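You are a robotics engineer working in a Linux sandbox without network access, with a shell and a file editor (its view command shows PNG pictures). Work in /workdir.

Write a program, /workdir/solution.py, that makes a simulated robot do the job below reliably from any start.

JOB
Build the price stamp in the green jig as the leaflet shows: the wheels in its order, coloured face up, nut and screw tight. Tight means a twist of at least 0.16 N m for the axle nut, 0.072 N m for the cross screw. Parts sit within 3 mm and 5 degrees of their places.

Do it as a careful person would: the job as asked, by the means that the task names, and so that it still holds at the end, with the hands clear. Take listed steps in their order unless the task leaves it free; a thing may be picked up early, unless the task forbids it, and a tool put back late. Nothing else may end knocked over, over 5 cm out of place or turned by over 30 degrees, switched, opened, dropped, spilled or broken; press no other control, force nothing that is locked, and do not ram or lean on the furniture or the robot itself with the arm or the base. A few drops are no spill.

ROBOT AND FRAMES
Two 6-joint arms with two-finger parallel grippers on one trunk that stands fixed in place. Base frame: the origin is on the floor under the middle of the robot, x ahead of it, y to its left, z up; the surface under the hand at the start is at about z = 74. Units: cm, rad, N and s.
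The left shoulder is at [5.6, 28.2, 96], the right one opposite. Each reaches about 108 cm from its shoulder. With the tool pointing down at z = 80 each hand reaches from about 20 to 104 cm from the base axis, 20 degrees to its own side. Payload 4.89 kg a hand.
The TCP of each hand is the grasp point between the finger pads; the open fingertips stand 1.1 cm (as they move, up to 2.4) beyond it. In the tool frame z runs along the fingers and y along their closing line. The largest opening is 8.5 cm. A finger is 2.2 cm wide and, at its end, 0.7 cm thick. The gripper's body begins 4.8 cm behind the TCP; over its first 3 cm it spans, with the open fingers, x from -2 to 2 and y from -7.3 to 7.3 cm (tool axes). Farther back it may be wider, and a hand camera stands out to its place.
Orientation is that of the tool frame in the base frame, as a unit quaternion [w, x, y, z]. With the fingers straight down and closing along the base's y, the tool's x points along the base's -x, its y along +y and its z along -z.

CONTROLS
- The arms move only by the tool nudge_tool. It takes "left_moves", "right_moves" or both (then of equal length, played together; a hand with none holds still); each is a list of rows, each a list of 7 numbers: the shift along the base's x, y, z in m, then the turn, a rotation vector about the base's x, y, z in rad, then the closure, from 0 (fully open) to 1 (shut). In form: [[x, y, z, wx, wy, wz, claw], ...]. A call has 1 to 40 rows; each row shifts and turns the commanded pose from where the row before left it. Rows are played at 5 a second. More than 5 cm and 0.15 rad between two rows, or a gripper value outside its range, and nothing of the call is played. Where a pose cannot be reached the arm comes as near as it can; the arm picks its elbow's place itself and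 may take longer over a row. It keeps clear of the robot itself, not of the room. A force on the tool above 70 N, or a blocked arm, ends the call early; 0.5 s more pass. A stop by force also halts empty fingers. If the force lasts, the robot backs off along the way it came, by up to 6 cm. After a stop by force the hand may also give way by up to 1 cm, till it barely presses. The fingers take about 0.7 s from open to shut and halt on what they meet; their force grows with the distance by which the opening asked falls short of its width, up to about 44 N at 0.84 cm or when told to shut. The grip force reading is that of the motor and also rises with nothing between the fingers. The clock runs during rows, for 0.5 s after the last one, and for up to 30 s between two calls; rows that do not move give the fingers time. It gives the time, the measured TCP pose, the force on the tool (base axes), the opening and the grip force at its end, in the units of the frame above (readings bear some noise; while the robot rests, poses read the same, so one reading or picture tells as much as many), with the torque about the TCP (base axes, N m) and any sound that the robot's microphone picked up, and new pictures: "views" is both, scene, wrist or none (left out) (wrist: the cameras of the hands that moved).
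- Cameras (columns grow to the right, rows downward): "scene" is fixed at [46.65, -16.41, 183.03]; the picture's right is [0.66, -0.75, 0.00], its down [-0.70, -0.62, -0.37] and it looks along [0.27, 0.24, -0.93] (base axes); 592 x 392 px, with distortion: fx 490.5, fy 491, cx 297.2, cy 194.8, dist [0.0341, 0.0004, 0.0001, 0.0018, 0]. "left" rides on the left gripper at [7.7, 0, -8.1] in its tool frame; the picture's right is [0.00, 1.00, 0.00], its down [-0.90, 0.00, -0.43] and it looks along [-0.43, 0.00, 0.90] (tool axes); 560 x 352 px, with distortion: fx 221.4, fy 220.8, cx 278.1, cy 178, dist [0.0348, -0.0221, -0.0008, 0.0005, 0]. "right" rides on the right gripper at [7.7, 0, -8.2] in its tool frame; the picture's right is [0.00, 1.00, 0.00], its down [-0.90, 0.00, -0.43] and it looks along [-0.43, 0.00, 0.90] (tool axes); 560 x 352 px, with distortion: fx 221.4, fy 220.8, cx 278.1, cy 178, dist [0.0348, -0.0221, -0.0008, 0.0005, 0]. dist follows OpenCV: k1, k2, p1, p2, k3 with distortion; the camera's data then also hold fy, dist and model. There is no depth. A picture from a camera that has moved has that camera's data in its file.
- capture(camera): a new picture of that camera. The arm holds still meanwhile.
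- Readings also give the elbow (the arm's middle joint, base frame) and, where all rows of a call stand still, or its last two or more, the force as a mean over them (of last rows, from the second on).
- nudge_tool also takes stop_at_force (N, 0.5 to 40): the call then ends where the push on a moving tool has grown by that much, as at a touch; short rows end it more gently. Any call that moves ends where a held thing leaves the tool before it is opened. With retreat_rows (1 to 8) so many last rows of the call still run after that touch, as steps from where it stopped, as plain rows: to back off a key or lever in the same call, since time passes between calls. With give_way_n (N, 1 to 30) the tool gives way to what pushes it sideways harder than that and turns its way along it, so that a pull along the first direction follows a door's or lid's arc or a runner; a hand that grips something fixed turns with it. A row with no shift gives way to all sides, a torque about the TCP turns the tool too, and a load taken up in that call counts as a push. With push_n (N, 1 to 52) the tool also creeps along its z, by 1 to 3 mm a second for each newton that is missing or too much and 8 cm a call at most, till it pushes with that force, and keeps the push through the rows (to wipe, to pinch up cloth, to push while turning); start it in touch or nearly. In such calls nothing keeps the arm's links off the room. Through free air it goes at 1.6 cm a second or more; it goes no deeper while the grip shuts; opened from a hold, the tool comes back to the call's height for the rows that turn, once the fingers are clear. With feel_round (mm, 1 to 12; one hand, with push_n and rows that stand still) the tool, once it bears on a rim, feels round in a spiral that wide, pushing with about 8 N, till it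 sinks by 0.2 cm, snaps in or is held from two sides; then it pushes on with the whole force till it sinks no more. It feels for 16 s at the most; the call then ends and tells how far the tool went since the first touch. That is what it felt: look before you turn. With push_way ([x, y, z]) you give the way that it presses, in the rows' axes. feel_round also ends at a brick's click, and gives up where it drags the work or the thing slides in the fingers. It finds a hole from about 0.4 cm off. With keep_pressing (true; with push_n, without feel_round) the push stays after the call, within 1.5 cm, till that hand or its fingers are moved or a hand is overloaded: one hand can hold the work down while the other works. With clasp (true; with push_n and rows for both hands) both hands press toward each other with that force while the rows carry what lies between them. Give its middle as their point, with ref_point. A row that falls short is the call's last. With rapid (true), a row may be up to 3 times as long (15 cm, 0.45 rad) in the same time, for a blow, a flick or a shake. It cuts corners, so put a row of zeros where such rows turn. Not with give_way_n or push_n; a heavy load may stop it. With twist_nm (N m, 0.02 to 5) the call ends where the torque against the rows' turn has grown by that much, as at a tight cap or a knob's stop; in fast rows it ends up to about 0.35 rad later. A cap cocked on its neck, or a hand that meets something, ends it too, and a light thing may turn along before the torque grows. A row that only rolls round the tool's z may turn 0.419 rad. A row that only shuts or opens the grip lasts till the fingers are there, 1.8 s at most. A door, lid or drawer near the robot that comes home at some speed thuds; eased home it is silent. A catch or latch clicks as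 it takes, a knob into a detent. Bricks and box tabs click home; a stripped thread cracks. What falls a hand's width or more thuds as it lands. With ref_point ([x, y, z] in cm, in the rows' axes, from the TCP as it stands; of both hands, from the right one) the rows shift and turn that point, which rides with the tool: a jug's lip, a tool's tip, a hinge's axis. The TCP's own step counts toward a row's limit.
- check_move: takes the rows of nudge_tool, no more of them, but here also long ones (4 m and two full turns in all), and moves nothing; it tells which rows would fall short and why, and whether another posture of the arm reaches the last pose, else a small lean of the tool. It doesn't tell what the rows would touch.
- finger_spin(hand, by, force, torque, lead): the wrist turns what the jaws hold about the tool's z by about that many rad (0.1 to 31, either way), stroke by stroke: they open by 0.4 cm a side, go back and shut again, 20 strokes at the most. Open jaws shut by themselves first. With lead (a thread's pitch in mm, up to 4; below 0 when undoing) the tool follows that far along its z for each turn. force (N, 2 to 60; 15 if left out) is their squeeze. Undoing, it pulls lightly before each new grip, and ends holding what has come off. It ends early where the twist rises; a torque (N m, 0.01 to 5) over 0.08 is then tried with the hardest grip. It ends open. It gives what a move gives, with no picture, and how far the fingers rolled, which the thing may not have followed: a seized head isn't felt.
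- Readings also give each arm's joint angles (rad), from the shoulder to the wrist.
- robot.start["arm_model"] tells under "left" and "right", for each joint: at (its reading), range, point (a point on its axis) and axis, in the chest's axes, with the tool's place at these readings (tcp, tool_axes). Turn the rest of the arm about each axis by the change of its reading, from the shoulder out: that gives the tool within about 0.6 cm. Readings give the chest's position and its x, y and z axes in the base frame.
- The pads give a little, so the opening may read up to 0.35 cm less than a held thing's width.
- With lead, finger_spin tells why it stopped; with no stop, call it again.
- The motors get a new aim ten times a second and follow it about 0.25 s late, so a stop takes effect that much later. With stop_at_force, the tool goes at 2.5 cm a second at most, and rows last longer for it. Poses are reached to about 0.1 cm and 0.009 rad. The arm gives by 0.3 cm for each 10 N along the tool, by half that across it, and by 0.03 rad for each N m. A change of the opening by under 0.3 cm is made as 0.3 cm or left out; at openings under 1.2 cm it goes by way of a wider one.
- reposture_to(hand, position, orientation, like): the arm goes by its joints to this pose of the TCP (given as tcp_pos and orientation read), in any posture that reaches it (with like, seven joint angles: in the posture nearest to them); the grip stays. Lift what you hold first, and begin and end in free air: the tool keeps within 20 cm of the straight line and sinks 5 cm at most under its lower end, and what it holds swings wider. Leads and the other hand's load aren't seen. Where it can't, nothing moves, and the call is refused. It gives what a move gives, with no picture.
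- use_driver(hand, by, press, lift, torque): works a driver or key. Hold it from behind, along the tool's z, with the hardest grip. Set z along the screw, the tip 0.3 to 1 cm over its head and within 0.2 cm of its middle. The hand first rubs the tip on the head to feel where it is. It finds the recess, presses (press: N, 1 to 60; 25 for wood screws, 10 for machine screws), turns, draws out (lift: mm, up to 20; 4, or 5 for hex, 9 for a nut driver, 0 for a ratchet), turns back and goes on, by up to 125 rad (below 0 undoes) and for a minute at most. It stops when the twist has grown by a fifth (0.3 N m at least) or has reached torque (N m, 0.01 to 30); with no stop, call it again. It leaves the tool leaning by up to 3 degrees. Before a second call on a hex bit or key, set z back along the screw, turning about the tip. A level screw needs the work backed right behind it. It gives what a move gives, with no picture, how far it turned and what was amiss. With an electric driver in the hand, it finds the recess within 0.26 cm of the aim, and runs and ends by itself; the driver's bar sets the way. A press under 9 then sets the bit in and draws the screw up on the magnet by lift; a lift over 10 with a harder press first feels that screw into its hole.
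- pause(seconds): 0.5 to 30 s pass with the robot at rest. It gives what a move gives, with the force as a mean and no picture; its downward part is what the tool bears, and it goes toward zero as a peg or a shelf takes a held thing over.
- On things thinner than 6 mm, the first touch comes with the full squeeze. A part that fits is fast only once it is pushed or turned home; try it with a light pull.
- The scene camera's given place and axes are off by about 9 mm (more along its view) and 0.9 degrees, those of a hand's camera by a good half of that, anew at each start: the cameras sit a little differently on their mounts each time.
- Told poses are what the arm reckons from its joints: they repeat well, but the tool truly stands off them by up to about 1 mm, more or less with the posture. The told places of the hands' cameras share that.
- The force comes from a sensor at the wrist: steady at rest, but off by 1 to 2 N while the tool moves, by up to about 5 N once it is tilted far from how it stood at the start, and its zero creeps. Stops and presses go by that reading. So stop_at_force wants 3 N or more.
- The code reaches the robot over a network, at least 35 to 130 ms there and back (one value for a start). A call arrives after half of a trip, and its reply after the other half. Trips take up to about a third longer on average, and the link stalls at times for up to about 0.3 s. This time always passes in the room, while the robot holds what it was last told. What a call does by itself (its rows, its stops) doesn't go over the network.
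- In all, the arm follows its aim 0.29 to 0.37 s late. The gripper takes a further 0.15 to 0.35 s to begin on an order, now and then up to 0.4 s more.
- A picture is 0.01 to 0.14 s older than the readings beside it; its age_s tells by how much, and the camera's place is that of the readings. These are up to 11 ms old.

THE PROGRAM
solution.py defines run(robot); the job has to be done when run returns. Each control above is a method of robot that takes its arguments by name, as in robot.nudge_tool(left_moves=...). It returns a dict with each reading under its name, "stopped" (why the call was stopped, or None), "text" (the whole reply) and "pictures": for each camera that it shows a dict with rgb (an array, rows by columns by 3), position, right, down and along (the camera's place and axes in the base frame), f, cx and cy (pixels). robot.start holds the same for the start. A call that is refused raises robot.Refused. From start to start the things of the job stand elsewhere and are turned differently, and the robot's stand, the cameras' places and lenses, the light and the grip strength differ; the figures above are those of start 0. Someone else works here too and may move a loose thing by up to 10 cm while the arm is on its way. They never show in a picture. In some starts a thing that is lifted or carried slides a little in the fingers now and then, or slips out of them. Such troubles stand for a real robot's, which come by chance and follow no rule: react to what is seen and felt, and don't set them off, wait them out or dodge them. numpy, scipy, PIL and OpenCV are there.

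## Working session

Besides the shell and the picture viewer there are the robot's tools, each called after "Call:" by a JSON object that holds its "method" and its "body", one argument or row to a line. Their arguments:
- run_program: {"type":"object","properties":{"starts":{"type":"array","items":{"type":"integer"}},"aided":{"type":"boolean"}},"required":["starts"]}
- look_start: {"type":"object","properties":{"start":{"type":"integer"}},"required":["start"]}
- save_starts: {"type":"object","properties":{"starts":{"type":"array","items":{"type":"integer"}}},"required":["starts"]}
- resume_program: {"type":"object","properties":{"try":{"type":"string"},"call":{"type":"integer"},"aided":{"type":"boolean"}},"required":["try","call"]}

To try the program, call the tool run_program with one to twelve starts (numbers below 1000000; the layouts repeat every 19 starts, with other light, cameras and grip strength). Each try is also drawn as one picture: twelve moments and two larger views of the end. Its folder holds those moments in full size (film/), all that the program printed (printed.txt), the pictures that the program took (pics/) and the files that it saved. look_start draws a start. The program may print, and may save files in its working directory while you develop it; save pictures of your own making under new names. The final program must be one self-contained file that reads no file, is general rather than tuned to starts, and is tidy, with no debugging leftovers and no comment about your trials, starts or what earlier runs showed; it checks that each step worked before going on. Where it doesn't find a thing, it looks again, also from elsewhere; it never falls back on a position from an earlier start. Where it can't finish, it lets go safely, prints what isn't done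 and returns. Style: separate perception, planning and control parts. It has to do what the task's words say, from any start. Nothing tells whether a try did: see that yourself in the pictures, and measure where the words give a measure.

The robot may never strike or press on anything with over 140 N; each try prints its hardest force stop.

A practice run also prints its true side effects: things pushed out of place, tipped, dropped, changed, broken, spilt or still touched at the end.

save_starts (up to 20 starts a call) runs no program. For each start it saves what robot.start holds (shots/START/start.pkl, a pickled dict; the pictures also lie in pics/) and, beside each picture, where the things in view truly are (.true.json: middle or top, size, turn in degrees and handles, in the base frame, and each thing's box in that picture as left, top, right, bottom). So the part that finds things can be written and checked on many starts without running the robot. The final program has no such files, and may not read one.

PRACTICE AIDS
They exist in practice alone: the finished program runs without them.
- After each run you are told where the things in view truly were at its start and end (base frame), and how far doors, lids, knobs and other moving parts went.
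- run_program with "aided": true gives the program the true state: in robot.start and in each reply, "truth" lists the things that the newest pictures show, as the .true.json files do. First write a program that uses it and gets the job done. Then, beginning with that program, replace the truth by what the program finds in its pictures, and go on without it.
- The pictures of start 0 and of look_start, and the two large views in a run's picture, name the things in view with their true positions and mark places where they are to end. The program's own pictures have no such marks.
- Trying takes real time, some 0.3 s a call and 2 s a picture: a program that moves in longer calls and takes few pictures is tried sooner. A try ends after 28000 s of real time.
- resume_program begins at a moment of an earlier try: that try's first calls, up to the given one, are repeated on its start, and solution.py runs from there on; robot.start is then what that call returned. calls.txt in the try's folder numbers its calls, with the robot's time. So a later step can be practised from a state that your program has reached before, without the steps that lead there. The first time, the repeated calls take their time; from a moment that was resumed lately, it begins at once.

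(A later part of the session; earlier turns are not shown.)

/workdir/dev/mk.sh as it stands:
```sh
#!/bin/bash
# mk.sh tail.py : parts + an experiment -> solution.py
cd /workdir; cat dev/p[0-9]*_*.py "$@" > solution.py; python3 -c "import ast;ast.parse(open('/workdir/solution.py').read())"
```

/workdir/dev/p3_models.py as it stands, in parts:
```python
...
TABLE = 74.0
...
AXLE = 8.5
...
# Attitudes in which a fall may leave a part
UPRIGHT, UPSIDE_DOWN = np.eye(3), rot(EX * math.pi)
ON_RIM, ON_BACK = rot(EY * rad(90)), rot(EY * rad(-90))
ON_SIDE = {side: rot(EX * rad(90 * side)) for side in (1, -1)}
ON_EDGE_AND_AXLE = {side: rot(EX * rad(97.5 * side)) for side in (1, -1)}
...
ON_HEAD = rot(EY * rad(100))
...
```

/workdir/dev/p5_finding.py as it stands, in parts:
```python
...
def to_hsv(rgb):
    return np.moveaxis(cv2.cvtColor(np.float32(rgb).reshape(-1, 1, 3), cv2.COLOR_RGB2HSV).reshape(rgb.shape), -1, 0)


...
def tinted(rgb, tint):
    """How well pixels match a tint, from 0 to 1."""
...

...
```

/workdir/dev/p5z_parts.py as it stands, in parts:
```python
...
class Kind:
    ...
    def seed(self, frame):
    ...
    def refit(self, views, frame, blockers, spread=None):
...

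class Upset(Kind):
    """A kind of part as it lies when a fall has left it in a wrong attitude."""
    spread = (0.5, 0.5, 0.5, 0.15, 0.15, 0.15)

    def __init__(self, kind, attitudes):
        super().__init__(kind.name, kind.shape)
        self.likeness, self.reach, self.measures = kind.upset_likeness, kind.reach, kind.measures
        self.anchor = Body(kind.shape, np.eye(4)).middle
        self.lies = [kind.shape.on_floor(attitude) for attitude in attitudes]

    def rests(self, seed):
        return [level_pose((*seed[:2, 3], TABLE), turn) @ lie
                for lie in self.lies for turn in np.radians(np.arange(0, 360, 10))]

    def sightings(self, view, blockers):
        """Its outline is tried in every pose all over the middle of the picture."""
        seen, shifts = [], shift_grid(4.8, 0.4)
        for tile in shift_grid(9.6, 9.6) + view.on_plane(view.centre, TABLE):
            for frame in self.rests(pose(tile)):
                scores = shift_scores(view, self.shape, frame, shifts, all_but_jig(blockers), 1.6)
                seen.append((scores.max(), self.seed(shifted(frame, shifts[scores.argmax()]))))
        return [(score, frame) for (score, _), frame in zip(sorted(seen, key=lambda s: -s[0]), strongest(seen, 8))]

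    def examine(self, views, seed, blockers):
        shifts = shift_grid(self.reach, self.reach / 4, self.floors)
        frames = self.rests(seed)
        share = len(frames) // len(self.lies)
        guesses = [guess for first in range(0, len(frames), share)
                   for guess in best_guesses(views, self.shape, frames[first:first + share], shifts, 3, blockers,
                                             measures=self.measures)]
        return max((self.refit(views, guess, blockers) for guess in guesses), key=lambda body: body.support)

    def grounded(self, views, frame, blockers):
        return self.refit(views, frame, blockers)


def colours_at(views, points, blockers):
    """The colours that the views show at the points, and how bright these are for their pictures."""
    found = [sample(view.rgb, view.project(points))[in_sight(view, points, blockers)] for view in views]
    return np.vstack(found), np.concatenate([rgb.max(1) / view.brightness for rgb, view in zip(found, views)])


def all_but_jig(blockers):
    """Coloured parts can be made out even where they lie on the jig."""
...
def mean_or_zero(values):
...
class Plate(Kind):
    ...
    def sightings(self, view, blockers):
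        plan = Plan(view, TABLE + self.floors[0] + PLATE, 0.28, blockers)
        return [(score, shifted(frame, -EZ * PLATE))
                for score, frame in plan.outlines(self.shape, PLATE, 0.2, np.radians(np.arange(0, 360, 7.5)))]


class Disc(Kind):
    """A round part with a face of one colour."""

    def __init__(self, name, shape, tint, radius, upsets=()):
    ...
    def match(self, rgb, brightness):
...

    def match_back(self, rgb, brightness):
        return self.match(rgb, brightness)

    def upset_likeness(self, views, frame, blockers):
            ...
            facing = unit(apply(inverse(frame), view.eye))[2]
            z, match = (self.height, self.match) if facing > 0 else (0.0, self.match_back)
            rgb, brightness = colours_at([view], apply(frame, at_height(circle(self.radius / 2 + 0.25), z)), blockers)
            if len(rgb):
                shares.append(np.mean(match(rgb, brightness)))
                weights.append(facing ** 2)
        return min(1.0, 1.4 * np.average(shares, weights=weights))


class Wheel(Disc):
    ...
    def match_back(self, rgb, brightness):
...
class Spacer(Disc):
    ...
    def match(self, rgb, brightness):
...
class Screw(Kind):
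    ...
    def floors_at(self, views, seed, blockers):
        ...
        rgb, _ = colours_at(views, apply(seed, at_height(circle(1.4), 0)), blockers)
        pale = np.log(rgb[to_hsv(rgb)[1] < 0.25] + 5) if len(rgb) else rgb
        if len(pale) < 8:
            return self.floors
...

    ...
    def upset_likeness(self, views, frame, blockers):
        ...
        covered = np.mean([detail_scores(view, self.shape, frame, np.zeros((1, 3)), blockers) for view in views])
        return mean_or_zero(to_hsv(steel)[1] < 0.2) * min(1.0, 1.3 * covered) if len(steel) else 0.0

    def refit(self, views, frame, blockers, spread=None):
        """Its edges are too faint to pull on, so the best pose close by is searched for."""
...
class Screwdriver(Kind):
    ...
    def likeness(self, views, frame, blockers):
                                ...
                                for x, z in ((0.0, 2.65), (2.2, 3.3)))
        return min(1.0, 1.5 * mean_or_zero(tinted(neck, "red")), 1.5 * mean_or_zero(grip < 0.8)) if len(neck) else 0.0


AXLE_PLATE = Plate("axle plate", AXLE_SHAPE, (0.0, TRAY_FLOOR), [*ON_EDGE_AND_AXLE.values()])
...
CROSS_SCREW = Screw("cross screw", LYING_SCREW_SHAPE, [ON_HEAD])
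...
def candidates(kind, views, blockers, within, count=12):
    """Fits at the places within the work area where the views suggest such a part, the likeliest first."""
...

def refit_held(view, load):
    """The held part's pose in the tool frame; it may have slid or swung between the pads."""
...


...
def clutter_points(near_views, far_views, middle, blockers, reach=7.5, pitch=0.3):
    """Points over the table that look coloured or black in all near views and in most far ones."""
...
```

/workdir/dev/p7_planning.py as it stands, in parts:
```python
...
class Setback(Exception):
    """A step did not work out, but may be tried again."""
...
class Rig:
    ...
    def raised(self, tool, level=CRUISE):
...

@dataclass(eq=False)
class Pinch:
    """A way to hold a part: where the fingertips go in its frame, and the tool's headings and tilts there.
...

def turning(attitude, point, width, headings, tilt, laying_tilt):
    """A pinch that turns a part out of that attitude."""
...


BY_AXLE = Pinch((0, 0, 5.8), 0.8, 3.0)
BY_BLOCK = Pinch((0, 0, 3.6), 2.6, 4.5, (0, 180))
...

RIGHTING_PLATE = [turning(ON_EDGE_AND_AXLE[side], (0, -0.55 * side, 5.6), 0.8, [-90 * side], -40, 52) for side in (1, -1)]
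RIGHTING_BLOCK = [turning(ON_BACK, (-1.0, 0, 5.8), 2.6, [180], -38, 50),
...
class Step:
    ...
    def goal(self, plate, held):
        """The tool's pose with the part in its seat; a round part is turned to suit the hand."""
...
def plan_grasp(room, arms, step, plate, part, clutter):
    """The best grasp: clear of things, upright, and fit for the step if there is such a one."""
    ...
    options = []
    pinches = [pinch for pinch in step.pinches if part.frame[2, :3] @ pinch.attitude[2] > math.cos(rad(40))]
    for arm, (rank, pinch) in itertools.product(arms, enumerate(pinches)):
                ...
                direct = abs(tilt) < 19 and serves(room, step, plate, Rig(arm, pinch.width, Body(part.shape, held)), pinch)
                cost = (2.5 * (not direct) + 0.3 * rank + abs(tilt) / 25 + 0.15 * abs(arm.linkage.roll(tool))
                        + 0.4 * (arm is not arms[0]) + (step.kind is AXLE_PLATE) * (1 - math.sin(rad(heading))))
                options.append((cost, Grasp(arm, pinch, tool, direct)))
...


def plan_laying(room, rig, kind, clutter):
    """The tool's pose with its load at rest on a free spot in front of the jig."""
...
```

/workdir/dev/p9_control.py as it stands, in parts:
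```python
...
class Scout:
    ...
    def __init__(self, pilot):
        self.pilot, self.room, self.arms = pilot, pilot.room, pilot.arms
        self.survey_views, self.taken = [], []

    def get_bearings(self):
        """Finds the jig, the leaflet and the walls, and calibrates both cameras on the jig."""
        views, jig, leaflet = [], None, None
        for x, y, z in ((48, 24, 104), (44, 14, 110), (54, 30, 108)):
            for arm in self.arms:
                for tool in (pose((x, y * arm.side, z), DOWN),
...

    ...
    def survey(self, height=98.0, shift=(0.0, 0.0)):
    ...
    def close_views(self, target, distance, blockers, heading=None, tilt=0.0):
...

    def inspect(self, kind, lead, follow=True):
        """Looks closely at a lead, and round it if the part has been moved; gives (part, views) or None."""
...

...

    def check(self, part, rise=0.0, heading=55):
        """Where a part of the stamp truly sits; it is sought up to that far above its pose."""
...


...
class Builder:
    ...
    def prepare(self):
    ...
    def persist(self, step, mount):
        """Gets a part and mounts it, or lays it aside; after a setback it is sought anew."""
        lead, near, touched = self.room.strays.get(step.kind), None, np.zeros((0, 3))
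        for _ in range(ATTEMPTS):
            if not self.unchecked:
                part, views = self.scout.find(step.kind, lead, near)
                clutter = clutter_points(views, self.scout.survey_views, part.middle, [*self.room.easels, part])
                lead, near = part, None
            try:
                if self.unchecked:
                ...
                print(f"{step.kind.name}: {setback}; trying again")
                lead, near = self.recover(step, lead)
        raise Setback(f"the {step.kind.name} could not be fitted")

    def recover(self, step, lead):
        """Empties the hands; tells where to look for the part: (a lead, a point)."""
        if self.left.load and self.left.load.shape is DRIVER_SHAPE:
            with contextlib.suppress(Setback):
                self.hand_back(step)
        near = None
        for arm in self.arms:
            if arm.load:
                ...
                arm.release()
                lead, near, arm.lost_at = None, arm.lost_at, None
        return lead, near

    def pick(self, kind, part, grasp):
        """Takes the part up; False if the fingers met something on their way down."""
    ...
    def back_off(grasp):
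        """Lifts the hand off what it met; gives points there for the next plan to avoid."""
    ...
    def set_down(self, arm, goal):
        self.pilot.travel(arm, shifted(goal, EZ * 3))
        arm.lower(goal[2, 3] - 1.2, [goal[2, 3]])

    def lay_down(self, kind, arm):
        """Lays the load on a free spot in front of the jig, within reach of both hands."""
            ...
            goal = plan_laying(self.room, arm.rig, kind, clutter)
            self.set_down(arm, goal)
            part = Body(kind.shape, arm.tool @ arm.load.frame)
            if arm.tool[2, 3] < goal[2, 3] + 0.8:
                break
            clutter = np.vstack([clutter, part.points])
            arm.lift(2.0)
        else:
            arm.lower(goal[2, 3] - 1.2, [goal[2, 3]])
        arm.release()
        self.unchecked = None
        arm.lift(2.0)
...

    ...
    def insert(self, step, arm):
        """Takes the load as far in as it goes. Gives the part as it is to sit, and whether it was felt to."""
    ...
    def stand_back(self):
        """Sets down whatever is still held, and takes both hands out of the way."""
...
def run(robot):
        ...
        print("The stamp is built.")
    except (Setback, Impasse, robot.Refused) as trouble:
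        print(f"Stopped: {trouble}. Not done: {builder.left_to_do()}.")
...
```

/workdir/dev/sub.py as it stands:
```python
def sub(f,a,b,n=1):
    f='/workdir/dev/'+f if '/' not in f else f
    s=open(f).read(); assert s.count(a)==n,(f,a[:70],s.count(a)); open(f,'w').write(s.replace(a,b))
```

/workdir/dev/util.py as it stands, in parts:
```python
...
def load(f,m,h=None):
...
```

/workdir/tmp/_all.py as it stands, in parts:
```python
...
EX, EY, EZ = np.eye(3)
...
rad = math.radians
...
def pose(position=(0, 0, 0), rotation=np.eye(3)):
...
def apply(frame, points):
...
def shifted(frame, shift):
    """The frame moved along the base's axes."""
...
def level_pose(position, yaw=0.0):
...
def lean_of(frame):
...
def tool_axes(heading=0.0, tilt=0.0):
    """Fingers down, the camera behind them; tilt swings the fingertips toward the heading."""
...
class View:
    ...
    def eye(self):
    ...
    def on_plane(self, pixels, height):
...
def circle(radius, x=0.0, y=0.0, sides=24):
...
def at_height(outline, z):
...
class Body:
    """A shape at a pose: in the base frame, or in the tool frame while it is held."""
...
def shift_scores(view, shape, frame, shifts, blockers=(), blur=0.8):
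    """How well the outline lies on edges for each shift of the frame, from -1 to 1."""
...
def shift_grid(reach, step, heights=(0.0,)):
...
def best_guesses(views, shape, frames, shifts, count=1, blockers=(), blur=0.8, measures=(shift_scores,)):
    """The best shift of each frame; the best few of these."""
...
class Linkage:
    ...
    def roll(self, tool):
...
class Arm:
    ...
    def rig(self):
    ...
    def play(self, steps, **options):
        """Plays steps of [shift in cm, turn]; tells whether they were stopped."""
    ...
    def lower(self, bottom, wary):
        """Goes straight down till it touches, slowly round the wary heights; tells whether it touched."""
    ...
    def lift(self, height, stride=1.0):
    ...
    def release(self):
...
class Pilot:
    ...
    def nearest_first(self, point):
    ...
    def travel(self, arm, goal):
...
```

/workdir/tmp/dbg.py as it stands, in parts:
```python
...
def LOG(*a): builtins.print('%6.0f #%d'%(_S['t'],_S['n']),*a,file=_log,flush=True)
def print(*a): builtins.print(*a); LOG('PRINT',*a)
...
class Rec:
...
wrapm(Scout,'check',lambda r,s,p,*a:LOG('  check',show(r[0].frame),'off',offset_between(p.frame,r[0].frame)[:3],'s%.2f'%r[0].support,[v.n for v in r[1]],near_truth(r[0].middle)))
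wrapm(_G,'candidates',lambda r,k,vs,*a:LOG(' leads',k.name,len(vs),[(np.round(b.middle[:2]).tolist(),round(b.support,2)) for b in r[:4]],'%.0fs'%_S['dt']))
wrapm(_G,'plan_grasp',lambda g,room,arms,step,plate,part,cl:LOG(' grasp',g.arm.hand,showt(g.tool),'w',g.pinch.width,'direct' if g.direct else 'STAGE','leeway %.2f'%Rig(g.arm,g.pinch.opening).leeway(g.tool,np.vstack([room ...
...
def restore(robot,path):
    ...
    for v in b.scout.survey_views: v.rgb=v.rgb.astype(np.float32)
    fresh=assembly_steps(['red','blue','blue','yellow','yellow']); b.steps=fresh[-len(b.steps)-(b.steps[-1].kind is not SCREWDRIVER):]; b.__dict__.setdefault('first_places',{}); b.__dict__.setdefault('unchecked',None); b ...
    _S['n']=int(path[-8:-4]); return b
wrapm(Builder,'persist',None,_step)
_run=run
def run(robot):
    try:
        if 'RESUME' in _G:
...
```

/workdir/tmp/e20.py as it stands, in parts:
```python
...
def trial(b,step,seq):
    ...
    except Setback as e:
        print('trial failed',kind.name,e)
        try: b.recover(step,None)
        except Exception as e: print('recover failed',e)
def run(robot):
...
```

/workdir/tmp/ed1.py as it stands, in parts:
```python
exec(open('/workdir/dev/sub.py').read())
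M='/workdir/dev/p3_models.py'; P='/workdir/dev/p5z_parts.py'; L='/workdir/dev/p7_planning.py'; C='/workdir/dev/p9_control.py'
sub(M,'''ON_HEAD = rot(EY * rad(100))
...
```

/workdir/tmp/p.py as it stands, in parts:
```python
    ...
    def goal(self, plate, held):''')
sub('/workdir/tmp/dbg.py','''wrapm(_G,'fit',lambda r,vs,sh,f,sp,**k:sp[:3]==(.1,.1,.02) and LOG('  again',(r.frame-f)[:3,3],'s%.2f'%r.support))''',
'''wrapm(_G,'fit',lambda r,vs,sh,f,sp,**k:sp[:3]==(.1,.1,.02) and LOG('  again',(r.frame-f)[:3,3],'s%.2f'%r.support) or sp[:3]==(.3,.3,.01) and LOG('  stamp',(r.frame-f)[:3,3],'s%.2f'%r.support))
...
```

```bash
cd /workdir; cat > tmp/ed2.py <<'E'
exec(open('/workdir/dev/sub.py').read())
F='/workdir/dev/p5_finding.py'; P='/workdir/dev/p5z_parts.py'
sub(F,'''    return np.moveaxis(cv2.cvtColor(np.float32(rgb).reshape(-1, 1, 3), cv2.COLOR_RGB2HSV).reshape(rgb.shape), -1, 0)
''','''    hsv = cv2.cvtColor(np.float32(rgb).reshape(-1, 1, 3), cv2.COLOR_RGB2HSV) if rgb.size else rgb
    return np.moveaxis(hsv.reshape(rgb.shape), -1, 0)
''')
sub(P,'''    def match_back(self, rgb, brightness):
        return self.match(rgb, brightness)
''','''    def match_side(self, rgb, is_face):
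        return tinted(rgb, self.tint)
''')
sub(P,'''            z, match = (self.height, self.match) if facing > 0 else (0.0, self.match_back)
            rgb, brightness = colours_at([view], apply(frame, at_height(circle(self.radius / 2 + 0.25), z)), blockers)
            if len(rgb):
                shares.append(np.mean(match(rgb, brightness)))
''','''            ring = at_height(circle(self.radius / 2 + 0.25), self.height * (facing > 0))
            rgb, _ = colours_at([view], apply(frame, ring), blockers)
            if len(rgb):
                shares.append(np.mean(self.match_side(rgb, facing > 0)))
''')
sub(P,'''    def match_back(self, rgb, brightness):
        return to_hsv(rgb)[1] < 0.22
''','''    def match_side(self, rgb, is_face):
        return tinted(rgb, self.tint) if is_face else to_hsv(rgb)[1] < 0.22
''')
sub(P,'''        pale = np.log(rgb[to_hsv(rgb)[1] < 0.25] + 5) if len(rgb) else rgb
''','''        pale = np.log(rgb[to_hsv(rgb)[1] < 0.25] + 5)
''')
sub(P,'''min(1.0, 1.3 * covered) if len(steel) else 0.0''','''min(1.0, 1.3 * covered)''')
sub(P,'''1.5 * mean_or_zero(grip < 0.8)) if len(neck) else 0.0''','''1.5 * mean_or_zero(grip < 0.8))''')
E
python tmp/ed2.py; export OMP_NUM_THREADS=1 OPENBLAS_NUM_THREADS=1; python tmp/t71.py 0 > tmp/o0.txt 2>&1 & sleep 1; python tmp/t71.py 1 > tmp/o1.txt 2>&1; wait; cat tmp/o0.txt; head -4 tmp/o1.txt
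```

```text
036_start69 handle block HandleBlock 1s [([52.0, 3.9, 76.3], 17, 0.4)]
    close HandleBlock [52.22  3.57 76.74] [49.624  0.634 74.746] yaw 49.23 lean 17.40 z [0.21 0.22 0.95] s0.43 1s
036_start69 handle block Upset 66s [([52.4, 3.3, 75.3], 90, 0.72), ([50.7, 0.1, 78.7], 91, 0.12), ([67.1, 11.5, 76.6], 163, 0.03), ([67.6, 14.5, 75.6], 85, 0.0)]
    close Upset [52.45  3.33 75.32] [48.099  2.684 75.236] yaw 52.81 lean 89.61 z [ 0.8  -0.6   0.01] s0.82 2s
038_start58 cross screw Screw 4s [([58.2, 19.6, 74.4], 0, 0.68), ([55.6, 7.4, 74.4], 0, 0.44), ([48.6, 8.7, 74.4], 0, 0.26), ([51.9, 14.8, 74.4], 0, 0.26)]
    close Screw [58.12 19.63 74.44] [58.13 19.63 74.  ] yaw -177.03 lean 0.00 z [0. 0. 1.] s0.59 1s
038_start58 cross screw Upset 13s [([57.7, 19.7, 74.9], 96, 0.84), ([51.8, 13.7, 75.4], 106, 0.67), ([64.2, 15.9, 75.3], 105, 0.44), ([49.5, 10.9, 75.7], 114, 0.22)]
    close Upset [57.65 19.76 74.8 ] [57.713 19.337 74.882] yaw -69.76 lean 100.19 z [-0.15  0.97 -0.18] s0.78 1s
    close Screw [58.08 19.79 74.44] [58.09 19.79 74.  ] yaw -152.97 lean 0.00 z [-0.  0.  1.] s0.49 1s
    close Upset [57.72 19.58 74.77] [57.564 19.983 74.85 ] yaw 101.49 lean 99.66 z [ 0.35 -0.92 -0.17] s0.84 2s
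    close Screw [57.24 19.96 74.44] [57.23 19.96 74.  ] yaw -25.99 lean 0.00 z [ 0. -0.  1.] s0.77 1s
    close Upset [57.82 19.54 74.84] [57.574 19.899 74.876] yaw 61.25 lean 94.40 z [ 0.57 -0.82 -0.08] s0.52 1s
038_start58 axle plate Plate 3s [([50.8, 11.4, 78.2], 0, 0.93), ([69.7, -9.1, 79.2], 0, 0.66), ([65.9, -6.7, 78.4], 0, 0.5), ([50.5, 11.3, 78.9], 0, 0.5)]
    close Plate [53.17 12.24 78.75] [50.878 12.096 74.5  ] yaw 3.71 lean 0.00 z [0. 0. 1.] s0.24 0s
038_start58 axle plate Upset 30s [([67.0, -4.5, 74.4], 98, 0.68), ([67.5, 7.8, 75.0], 97, 0.68), ([67.7, 3.1, 74.9], 96, 0.52), ([64.8, 25.5, 74.6], 97, 0.51)]
    close Upset [51.83 10.53 75.49] [50.014 14.99  75.907] yaw -128.99 lean 97.08 z [ 0.77 -0.63 -0.12] s0.34 1s
038_start60 axle nut Disc 1s [([44.7, 4.5, 74.6], 0, 0.98), ([59.5, 1.5, 74.5], 0, 0.55), ([52.1, 9.4, 74.5], 0, 0.47)]
    close Disc [44.69  4.44 74.7 ] [44.69   4.443 74.   ] yaw 5.48 lean 0.00 z [0. 0. 1.] s0.98 0s
038_start60 axle nut Upset 21s [([44.7, 4.5, 75.0], 179, 0.69), ([60.2, 1.5, 74.8], 75, 0.58), ([52.9, 9.6, 74.6], 71, 0.57), ([51.2, -1.0, 74.5], 174, 0.0)]
    close Upset [44.66  4.46 75.02] [44.543  4.454 75.706] yaw 96.53 lean 170.17 z [ 0.17  0.01 -0.99] s0.65 1s
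038_start66 red wheel Wheel 0s [([67.3, -29.9, 74.6], 0, 0.09), ([69.8, -34.6, 74.0], 0, 0.01)]
    close Wheel [55.61 -4.7  74.95] [55.615 -4.704 74.5  ] yaw 7.34 lean 0.00 z [ 0. -0.  1.] s0.08 0s
038_start66 red wheel Upset 27s [([55.6, -4.8, 75.8], 90, 0.67), ([64.0, -14.8, 75.2], 175, 0.38), ([65.3, 13.6, 75.9], 89, 0.34), ([65.8, 12.9, 76.1], 87, 0.27)]
    close Upset [55.58 -4.68 75.83] [55.973 -4.908 75.832] yaw -120.83 lean 89.70 z [-0.87  0.5   0.01] s0.75 1s
```

```bash
cd /workdir; cat > tmp/ed3.py <<'E'
exec(open('/workdir/dev/sub.py').read())
P='/workdir/dev/p5z_parts.py'; L='/workdir/dev/p7_planning.py'; C='/workdir/dev/p9_control.py'
s=open(P).read()
a=s.index('class Upset(Kind):'); b=s.index('def colours_at(')
s=s[:a]+'''class Upset(Kind):
    """A kind of part as it lies when a fall has left it in a wrong attitude."""
    spread = (0.5, 0.5, 0.5, 0.15, 0.15, 0.15)

    def __init__(self, kind, attitudes):
        super().__init__(kind.name, kind.shape)
        self.likeness, self.reach, self.measures = kind.upset_likeness, kind.reach, kind.measures
        self.anchor = Body(kind.shape, np.eye(4)).middle
        self.lies = [shifted(lie, apply(lie, self.anchor) * (-1, -1, 0)) for lie in map(kind.shape.on_floor, attitudes)]

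    @staticmethod
    def turned_round(lie, place):
        return [level_pose((*place[:2], TABLE), turn) @ lie for turn in np.radians(np.arange(0, 360, 10))]

    def sightings(self, view, blockers):
        """Its outline is tried in every pose all over the middle of the picture."""
        seen, shifts = [], shift_grid(4.8, 0.4)
        for tile in shift_grid(9.6, 9.6) + view.on_plane(view.centre, TABLE):
            scores = np.max([shift_scores(view, self.shape, frame, shifts, all_but_jig(blockers), 1.6)
                             for lie in self.lies for frame in self.turned_round(lie, tile)], 0)
            peaks = (scores >= ndimage.maximum_filter(scores.reshape(25, 25), 7).ravel()) & (scores > 0.2)
            seen += [(score, pose(tile + shift)) for score, shift in zip(scores[peaks], shifts[peaks])]
        return seen

    def examine(self, views, seed, blockers):
        shifts = shift_grid(self.reach, self.reach / 4, self.floors)
        guesses = [guess for lie in self.lies
                   for guess in best_guesses(views, self.shape, self.turned_round(lie, seed[:3, 3]), shifts, 3, blockers,
                                             measures=self.measures)]
        return max((self.refit(views, guess, blockers) for guess in guesses), key=lambda body: body.support)

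    def grounded(self, views, frame, blockers):
        return self.refit(views, frame, blockers)


'''+s[b:]
open(P,'w').write(s)
sub(P,'''np.radians(np.arange(0, 360, 7.5)))]
''','''np.radians(np.arange(0, 360, 7.5)))]

    def upset_likeness(self, views, frame, blockers):
        rgb, _ = colours_at(views, apply(frame, np.linspace(0, AXLE, 18)[:, None] * EZ), blockers)
        return mean_or_zero(to_hsv(rgb)[1] < 0.22)
''')
sub(P,'''def refit_held(''','''def best_fit(kinds, views, frame, blockers):
    """The best fit near a pose, among the ways in which a part may lie."""
    fits = (kind.grounded(views, kind.examine(views, kind.seed(frame), blockers).frame, blockers) for kind in kinds)
    return max(fits, key=lambda body: body.support)


def refit_held(''')
s=open(L).read()
a=s.index('def turning('); b=s.index('BY_AXLE =')
s=s[:a]+'''def turning(attitude, point, width, toward, *tilts):
    """Pinches that turn a part out of that attitude, one for each pair of tilts: at taking, with the fingertips
    toward those headings, and at laying. A last one only fetches it to where there is room for that."""
    def pinch(turns, taking, laying):
        headings = tuple(heading + turn for heading in toward for turn in turns)
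        return Pinch(point, width, width + 1.4, headings, 0.0, (taking,), None, attitude, laying)

    return [*(pinch([180 * (taking < 0)], taking, laying) for taking, laying in tilts), pinch([0, 180], 0, 0)]


'''+s[b:]
a=s.index('RIGHTING_PLATE ='); b=s.index('@dataclass\nclass Thread')
s=s[:a]+'''RIGHTING_PLATE = [pinch for side in (1, -1) for pinch in turning(
    ON_EDGE_AND_AXLE[side], (0, -0.55 * side, 5.6), 0.8, [90 * side], (-40, 52), (38, -54))]
RIGHTING_BLOCK = turning(ON_BACK, (-1.0, 0, 5.8), 2.6, [0], (-38, 50), (38, -50)) + [
    pinch for side in (1, -1) for pinch in (
        *turning(ON_SIDE[side], (0, -side, 5.9), 3.2, [90 * side], (-38, 50), (38, -50)),
        *turning(UPSIDE_DOWN, (0, -0.7 * side, 1.6), 3.2, [-90 * side], (40, -48)))]
RIGHTING_WHEEL = [*turning(UPSIDE_DOWN, (0, 0, 0.75), 4.0, range(0, 360, 18), (-47, 43)),
                  *turning(ON_RIM, (1.3, 0, 1.5), 4.0, [180], (40, -45), (-48, 35))]
RIGHTING_NUT = [*turning(UPSIDE_DOWN, (0, 0, 1.25), 2.78, range(0, 360, 15), (-48, 42)),
                *turning(ON_RIM, (0.9, 0, 1.9), 2.78, [180], (35, -45), (-46, 34))]
RIGHTING_SCREW = turning(ON_HEAD, (0.1, 0, 0.35), 0.4, range(0, 360, 15), (-30, 25))


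'''+s[b:]
open(L,'w').write(s)
sub(L,'''cost = (2.5 * (not direct) + 0.3 * rank + abs(tilt) / 25 + 0.15 * abs(arm.linkage.roll(tool))
                        + 0.4 * (arm is not arms[0]) + (step.kind is AXLE_PLATE) * (1 - math.sin(rad(heading))))''',
'''cost = (2.5 * (not direct) + 0.3 * rank + 4 * (pinch.laying_tilt == 0) + abs(tilt) / 25
                        + 0.15 * abs(arm.linkage.roll(tool)) + 0.4 * (arm is not arms[0])
                        + (pinch is BY_AXLE) * (1 - math.sin(rad(heading))))''')
s=open(C).read()
a=s.index('    def inspect('); b=s.index('    def check(')
s=s[:a]+'''    def ways_to_lie(self, kind):
        return [kind, kind.upset] if kind.upset and kind in self.falls else [kind]

    def inspect(self, kind, lead, follow=True):
        """Looks closely at a lead, and round it if the part has been moved; gives (part, views) or None."""
        blockers = self.room.blockers(self.room.strays.get(kind))
        views = self.close_views(lead.middle, kind.distance, all_but_jig(blockers))
        if not views:
            return None
        part = best_fit(self.ways_to_lie(kind), views, lead.frame, blockers)
        if lean_of(part.frame) > UPSET_LEAN and part.support > 0.45:
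            x, y, _ = part.frame[:3, 2] * math.copysign(1, part.frame[0, 2])
            views += self.close_views(part.middle, kind.distance, all_but_jig(blockers), math.atan2(y, x), rad(25))
            part = best_fit(self.ways_to_lie(kind), views, part.frame, blockers)
        if part.support > kind.least_support:
            return part, views
        nearby = candidates(kind, views[-1:], blockers, self.room.holds, 4) if follow else []
        if nearby and nearby[0].support > kind.least_support - 0.1:
            return self.inspect(kind, nearby[0], False)
        return None

    def searches(self, kind):
        """Sets of views to search, with what stood in them and is gone: round a fall, then ever new surveys."""
        if kind in self.falls:
            yield self.close_views(np.array([*self.falls[kind][:2], TABLE + 1.0]), 28, []), []
        if kind is not CROSS_SCREW:
            yield self.survey_views, self.taken
        for height, shift in ((93, (0, 0)), (99, (-7, 6)), (91, (5, -6))):
            self.survey(height, shift)
            yield self.survey_views, []

    def leads(self, kind):
        """Ever more places where such a part may lie."""
        for views, gone in self.searches(kind):
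            blockers = self.room.blockers(self.room.strays.get(kind)) + gone
            for way in [kind] if gone else self.ways_to_lie(kind):
                yield from (body for body in candidates(way, views, blockers, self.room.holds)[:4] if body.support > 0.33)

    def find(self, kind, lead=None):
        """A loose part of that kind, and the close views that show it."""
        for body in itertools.chain([lead] if lead else [], self.leads(kind)):
            found = self.inspect(kind, body)
            if found:
                if kind in self.room.strays:
                    self.room.strays[kind] = found[0]
                return found
        raise Setback(f"no {kind.name} was found")

'''+s[b:]
open(C,'w').write(s)
sub(C,'''        self.survey_views, self.taken = [], []

    def get_bearings''','''        self.survey_views, self.taken = [], []
        self.falls = {}  # for each kind, where such a part was lost last

    def get_bearings''')
sub(C,'''        lead, near, touched = self.room.strays.get(step.kind), None, np.zeros((0, 3))''','''        lead, touched = self.room.strays.get(step.kind), np.zeros((0, 3))''')
sub(C,'''find(step.kind, lead, near)''','''find(step.kind, lead)''')
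sub(C,'''                lead, near = part, None
''','''                lead = part
''')
sub(C,'''                lead, near = self.recover(step, lead)''','''                lead = self.recover(step, lead)''')
sub(C,'''"""Empties the hands; tells where to look for the part: (a lead, a point)."""''','''"""Empties the hands; tells where the part lies, unless it has fallen."""''')
sub(C,'''        near = None
        for arm in self.arms:''','''        for arm in self.arms:''')
sub(C,'''                lead, near, arm.lost_at = None, arm.lost_at, None
        return lead, near''','''                lead, self.scout.falls[step.kind], arm.lost_at = None, arm.lost_at, None
        return lead''')
sub('/workdir/dev/p3_models.py','''UPRIGHT, UPSIDE_DOWN =''','''UPSET_LEAN = rad(40)
UPRIGHT, UPSIDE_DOWN =''')
sub(L,'''@ pinch.attitude[2] > math.cos(rad(40))]''','''@ pinch.attitude[2] > math.cos(UPSET_LEAN)]''')
E
python tmp/ed3.py; export OMP_NUM_THREADS=1; python tmp/t66.py
```

```text
axle plate 270 pick: pads 0.28 housing 4.76 rest 0.89 | lay: pads 4.12 housing 2.92 rest 4.71 lean 6 gap to open hand 0.70 point in tool [-0.95 -0.    2.54]
axle plate 90 pick: pads 0.28 housing 2.33 rest 0.89 | lay: pads 4.08 housing 6.05 rest 4.66 lean 6 gap to open hand 0.70 point in tool [0.94 0.   2.54]
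axle plate 90 pick: pads 0.28 housing 10.08 rest 0.78 | lay: pads 0.26 housing 10.08 rest 0.76 lean 98 gap to open hand 0.70 point in tool [-0.    0.    2.42]
axle plate 90 pick: pads 0.28 housing 4.76 rest 0.89 | lay: pads 4.12 housing 2.92 rest 4.71 lean 6 gap to open hand 0.70 point in tool [-0.95 -0.    2.54]
axle plate -90 pick: pads 0.28 housing 2.33 rest 0.89 | lay: pads 4.08 housing 6.05 rest 4.66 lean 6 gap to open hand 0.70 point in tool [ 0.94 -0.    2.54]
axle plate -90 pick: pads 0.28 housing 10.08 rest 0.78 | lay: pads 0.26 housing 10.08 rest 0.76 lean 98 gap to open hand 0.70 point in tool [-0.   -0.    2.42]
handle block 180 pick: pads 0.71 housing 5.41 rest 1.32 | lay: pads 4.33 housing 3.56 rest 4.92 lean 2 gap to open hand 0.70 point in tool [-0.94  0.    2.49]
handle block 0 pick: pads 0.71 housing 2.64 rest 1.32 | lay: pads 4.33 housing 7.01 rest 4.92 lean 2 gap to open hand 0.70 point in tool [0.94 0.   2.49]
handle block 0 pick: pads 0.73 housing 10.37 rest 1.23 | lay: pads 0.60 housing 10.37 rest 1.10 lean 90 gap to open hand -0.62 point in tool [0.   0.   2.37]
handle block 270 pick: pads 0.50 housing 5.13 rest 1.11 | lay: pads 4.42 housing 3.62 rest 5.01 lean 2 gap to open hand 0.49 point in tool [-0.94  0.    2.45]
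handle block 90 pick: pads 0.50 housing 2.36 rest 1.11 | lay: pads 4.42 housing 7.07 rest 5.01 lean 2 gap to open hand 0.49 point in tool [ 0.94 -0.    2.45]
handle block 90 pick: pads 0.53 housing 10.09 rest 1.03 | lay: pads 0.36 housing 10.09 rest 0.86 lean 90 gap to open hand 0.70 point in tool [ 0.   -0.    2.33]
handle block -90 pick: pads 4.04 housing 5.50 rest 4.46 | lay: pads 0.71 housing 3.73 rest 1.31 lean 92 gap to open hand 0.70 point in tool [0.95 0.   2.45]
handle block -90 pick: pads 4.07 housing 13.30 rest 4.40 | lay: pads 4.55 housing 14.28 rest 5.05 lean 180 gap to open hand 0.70 point in tool [0.   0.   2.33]
handle block 90 pick: pads 0.50 housing 5.13 rest 1.11 | lay: pads 4.42 housing 3.62 rest 5.01 lean 2 gap to open hand 0.49 point in tool [-0.94  0.    2.45]
handle block -90 pick: pads 0.50 housing 2.36 rest 1.11 | lay: pads 4.42 housing 7.07 rest 5.01 lean 2 gap to open hand 0.49 point in tool [0.94 0.   2.45]
handle block -90 pick: pads 0.53 housing 10.09 rest 1.03 | lay: pads 0.36 housing 10.09 rest 0.86 lean 90 gap to open hand 0.70 point in tool [0.   0.   2.33]
handle block 90 pick: pads 4.04 housing 5.50 rest 4.46 | lay: pads 0.71 housing 3.73 rest 1.31 lean 92 gap to open hand 0.70 point in tool [ 0.95 -0.    2.45]
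handle block 90 pick: pads 4.07 housing 13.30 rest 4.40 | lay: pads 4.55 housing 14.28 rest 5.05 lean 180 gap to open hand 0.70 point in tool [ 0.   -0.    2.33]
red wheel 180 pick: pads 0.31 housing 3.29 rest 0.90 | lay: pads 0.63 housing 1.40 rest 1.23 lean 90 gap to open hand 0.64 point in tool [-0.98 -0.    2.36]
red wheel 0 pick: pads 0.38 housing 9.79 rest 0.88 | lay: pads 0.15 housing 9.79 rest 0.65 lean 180 gap to open hand 0.64 point in tool [0.   0.   2.24]
red wheel 180 pick: pads 0.83 housing 2.13 rest 1.44 | lay: pads 0.19 housing 3.68 rest 0.79 lean 5 gap to open hand 0.64 point in tool [ 0.95 -0.    2.36]
red wheel 360 pick: pads 0.81 housing 3.62 rest 1.41 | lay: pads 0.47 housing 3.09 rest 1.08 lean 7 gap to open hand 0.64 point in tool [-0.99  0.    2.36]
red wheel 180 pick: pads 0.89 housing 10.30 rest 1.39 | lay: pads 0.66 housing 10.30 rest 1.16 lean 90 gap to open hand 0.64 point in tool [-0.    0.    2.24]
axle nut 180 pick: pads 0.25 housing 3.19 rest 0.84 | lay: pads 0.07 housing 1.16 rest 0.67 lean 90 gap to open hand 0.73 point in tool [-0.99 -0.    2.49]
axle nut 0 pick: pads 0.30 housing 9.91 rest 0.80 | lay: pads 0.15 housing 9.91 rest 0.65 lean 180 gap to open hand 0.73 point in tool [0.   0.   2.36]
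axle nut 180 pick: pads 0.59 housing 3.19 rest 1.20 | lay: pads 0.48 housing 4.06 rest 1.08 lean 10 gap to open hand 0.73 point in tool [0.93 0.   2.48]
axle nut 360 pick: pads 0.57 housing 3.87 rest 1.17 | lay: pads 0.78 housing 3.73 rest 1.39 lean 10 gap to open hand 0.73 point in tool [-0.98  0.    2.49]
axle nut 180 pick: pads 0.62 housing 10.23 rest 1.12 | lay: pads 0.47 housing 10.23 rest 0.97 lean 90 gap to open hand 0.73 point in tool [-0.    0.    2.36]
cross screw 180 pick: pads 0.79 housing 6.93 rest 1.39 | lay: pads -0.01 housing 4.99 rest 0.59 lean 155 gap to open hand 0.46 point in tool [-0.91  0.    2.52]
cross screw 0 pick: pads 0.79 housing 10.60 rest 1.29 | lay: pads 0.79 housing 10.60 rest 1.29 lean 100 gap to open hand 0.46 point in tool [0.   0.   2.41]
```

```bash
cd /workdir; cat > tmp/ed4.py <<'E'
exec(open('/workdir/dev/sub.py').read())
P='/workdir/dev/p5z_parts.py'; L='/workdir/dev/p7_planning.py'; C='/workdir/dev/p9_control.py'
sub(L,'''2.6, [0], (-38, 50), (38, -50)) + [''','''2.6, [0], (-38, 50), (38, -50))[:2] + [''')
sub(C,'''            self.set_down(arm, goal)
            part = Body(kind.shape, arm.tool @ arm.load.frame)
            if arm.tool[2, 3] < goal[2, 3] + 0.8:
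                break
            clutter = np.vstack([clutter, part.points])
            arm.lift(2.0)
        else:
            arm.lower(goal[2, 3] - 1.2, [goal[2, 3]])
        arm.release()
''','''            self.set_down(arm, goal)
            if arm.tool[2, 3] < goal[2, 3] + 0.8:
                break
            clutter = np.vstack([clutter, apply(goal, arm.load.points)])
            arm.lift(2.0)
        else:
            arm.lower(goal[2, 3] - 1.2, [goal[2, 3]])
        part = Body(kind.shape, arm.tool @ arm.load.frame)
        arm.release()
''')
sub(C,'''        self.pilot.travel(arm, shifted(goal, EZ * 3))
        arm.lower(goal[2, 3] - 1.2, [goal[2, 3]])
''','''        self.pilot.travel(arm, shifted(goal, EZ * 5))
        arm.lower(goal[2, 3] - 1.2, [goal[2, 3]])
''')
sub(C,'''    except (Setback, Impasse, robot.Refused) as trouble:''','''    except Exception as trouble:''')
sub(C,'''            with contextlib.suppress(Setback):
                if arm.load:
                    arm.lower(''','''            with contextlib.suppress(Setback, arm.robot.Refused):
                if arm.load:
                    arm.lower(''')
E
python tmp/ed4.py; cat > tmp/e21.py <<'E'

import dataclasses
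class Rev(Pinch):
    def tool(s,heading,tilt): return level_pose((0,0,0),heading)@s.base.tool(rad(s.base.headings[0]),rad(s.base.tilts[0]))
def rev(base,attitude,headings=(0,)):
    r=Rev(base.point,base.width,base.opening,tuple(headings),0.0,(56,),None,attitude,base.tilts[0]); r.base=base; return r
def grab(b,step,lead,pinches=None):
    part,views=b.scout.find(step.kind,lead)
    st=dataclasses.replace(step,pinches=(Pinch((0,0,0),1,1,()),*pinches)) if pinches else step
    g=plan_grasp(b.room,b.pilot.nearest_first(part.middle),st,b.plate,part,clutter_points(views,b.scout.survey_views,part.middle,[*b.room.easels,part]))
    if not b.pick(step.kind,part,g): b.back_off(g); raise Setback('touched')
    return g.arm
def right(b,step):
    out=[]
    def m(step,arm): LOG('RIGHTED',step.kind.name); out.append(b.lay_down(step.kind,arm))
    b.room.strays.pop(step.kind,None)
    b.persist(step,m); return out[0]
def trial(b,step,seq):
    kind=step.kind; lead=b.room.strays.get(kind)
    for what in seq:
      try:
        LOG('TRIAL',kind.name,what if isinstance(what,tuple) else 'turn')
        if isinstance(what,tuple):
            arm=grab(b,step,lead); heading,tilt=what
            cl=clutter_points([],b.scout.survey_views,apply(b.room.jig.frame,(3,-20,0)),b.room.easels+b.scout.taken,24,0.6)
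            T=plan_laying(b.room,arm.rig,kind,cl); T=arm.rig.raised(pose(T[:3,3],tool_axes(rad(heading),rad(tilt))))
            b.pilot.travel(arm,T); arm.release(); arm.play(np.zeros((5,6))); b.scout.falls[kind]=T[:3,3]
        else:
            if lead is None: lead=b.lay_down(kind,grab(b,step,lead))
            for ps in what:
                lead=b.lay_down(kind,grab(b,step,lead,ps)); b.scout.falls[kind]=lead.middle+(2,-3,0)
        lead=right(b,step)
      except Setback as e:
        print('trial failed',kind.name,e)
        try: lead=b.recover(step,None)
        except Exception as e: print('recover failed',e); raise
    b.room.strays[step.kind]=lead or Body(kind.shape,pose((0,0,0)))
def run(robot):
  try:
    b=Builder(Rec(robot)); b.prepare(); S=b.steps
    plate,block,wheel,nut,screw=S[0],S[1],S[2],S[-3],S[-2]
    which=WHICH[round(b.room.jig.frame[0,3]/5)*5,round((b.room.jig.frame[1,3]-3.5)/5)*5]
    if which==0:
        try: b.lay_down(block.kind,grab(b,block,b.room.strays[block.kind]))
        except Setback as e: print(e); b.recover(block,None); right(b,block)
        trial(b,block,[[[rev(p,UPRIGHT) for p in RIGHTING_BLOCK[2:4]+RIGHTING_BLOCK[7:9]],[rev(RIGHTING_BLOCK[k],ON_SIDE[s]) for k in (5,10) for s in (1,-1)]],(0,0),(60,-40)])
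    if which==1:
        trial(b,plate,[(0,0),(0,-45),(90,-45)])
        trial(b,screw,[(0,0),(0,-45)])
    if which==2:
        trial(b,wheel,[[[rev(p,UPRIGHT,range(0,360,36)) for p in RIGHTING_WHEEL[2:4]],[rev(RIGHTING_WHEEL[0],ON_RIM,(0,180))]],(0,-50),(0,-25)])
    if which==3:
        trial(b,nut,[[[rev(p,UPRIGHT,range(0,360,30)) for p in RIGHTING_NUT[2:4]],[rev(RIGHTING_NUT[0],ON_RIM,(0,180))]],(0,0),(0,-45)])
    b.stand_back()
  except Exception: LOG(traceback.format_exc()); raise
WHICH={(80,5):0,(75,10):1,(75,0):2,(70,5):3}
E
sed -i 's/^wrapm(Kind,.grounded.*$/wrapm(_G,"best_fit",lambda r,ks,vs,*a:LOG(" seen",ks[0].name,len(ks),show(r.frame),"z",r.frame[:3,2],"s%.2f"%r.support,[v.n for v in vs],near_truth(r.middle)))/; /^wrapm(HandleBlock,.grounded/d' tmp/dbg.py
sed -i "s/LOG(' leads',k.name,len(vs)/LOG(' leads',k.name,type(k).__name__,len(vs)/; s/round(b.support,2)) for b in r/round(float(b.support),2)) for b in r/" tmp/dbg.py
python - <<'E'
s=open('/workdir/tmp/dbg.py').read()
s=s.replace("b.__dict__.setdefault('screw_tight',False)","b.__dict__.setdefault('screw_tight',False); b.scout.__dict__.setdefault('falls',{})")
s=s.replace("_run=run\n","_run=run\nwrapm(Builder,'left_to_do',lambda r,b:LOG(traceback.format_exc()))\n")
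open('/workdir/tmp/dbg.py','w').write(s)
E
dev/mk.sh tmp/dbg.py tmp/e21.py; cd /tmp && python -c "
import sys; sys.path.insert(0,'/workdir'); import solution as s
print([(p.laying_tilt,p.tilts,p.attitude[2].round()) for p in s.RIGHTING_BLOCK])"
```

```text
[(50, (-38,), array([1., 0., 0.])), (-50, (38,), array([1., 0., 0.])), (50, (-38,), array([0., 1., 0.])), (-50, (38,), array([0., 1., 0.])), (0, (0,), array([0., 1., 0.])), (-48, (40,), array([ 0.,  0., -1.])), (0, (0,), array([ 0.,  0., -1.])), (50, (-38,), array([ 0., -1.,  0.])), (-50, (38,), array([ 0., -1.,  0.])), (0, (0,), array([ 0., -1.,  0.])), (-48, (40,), array([ 0.,  0., -1.])), (0, (0,), array([ 0.,  0., -1.]))]
```

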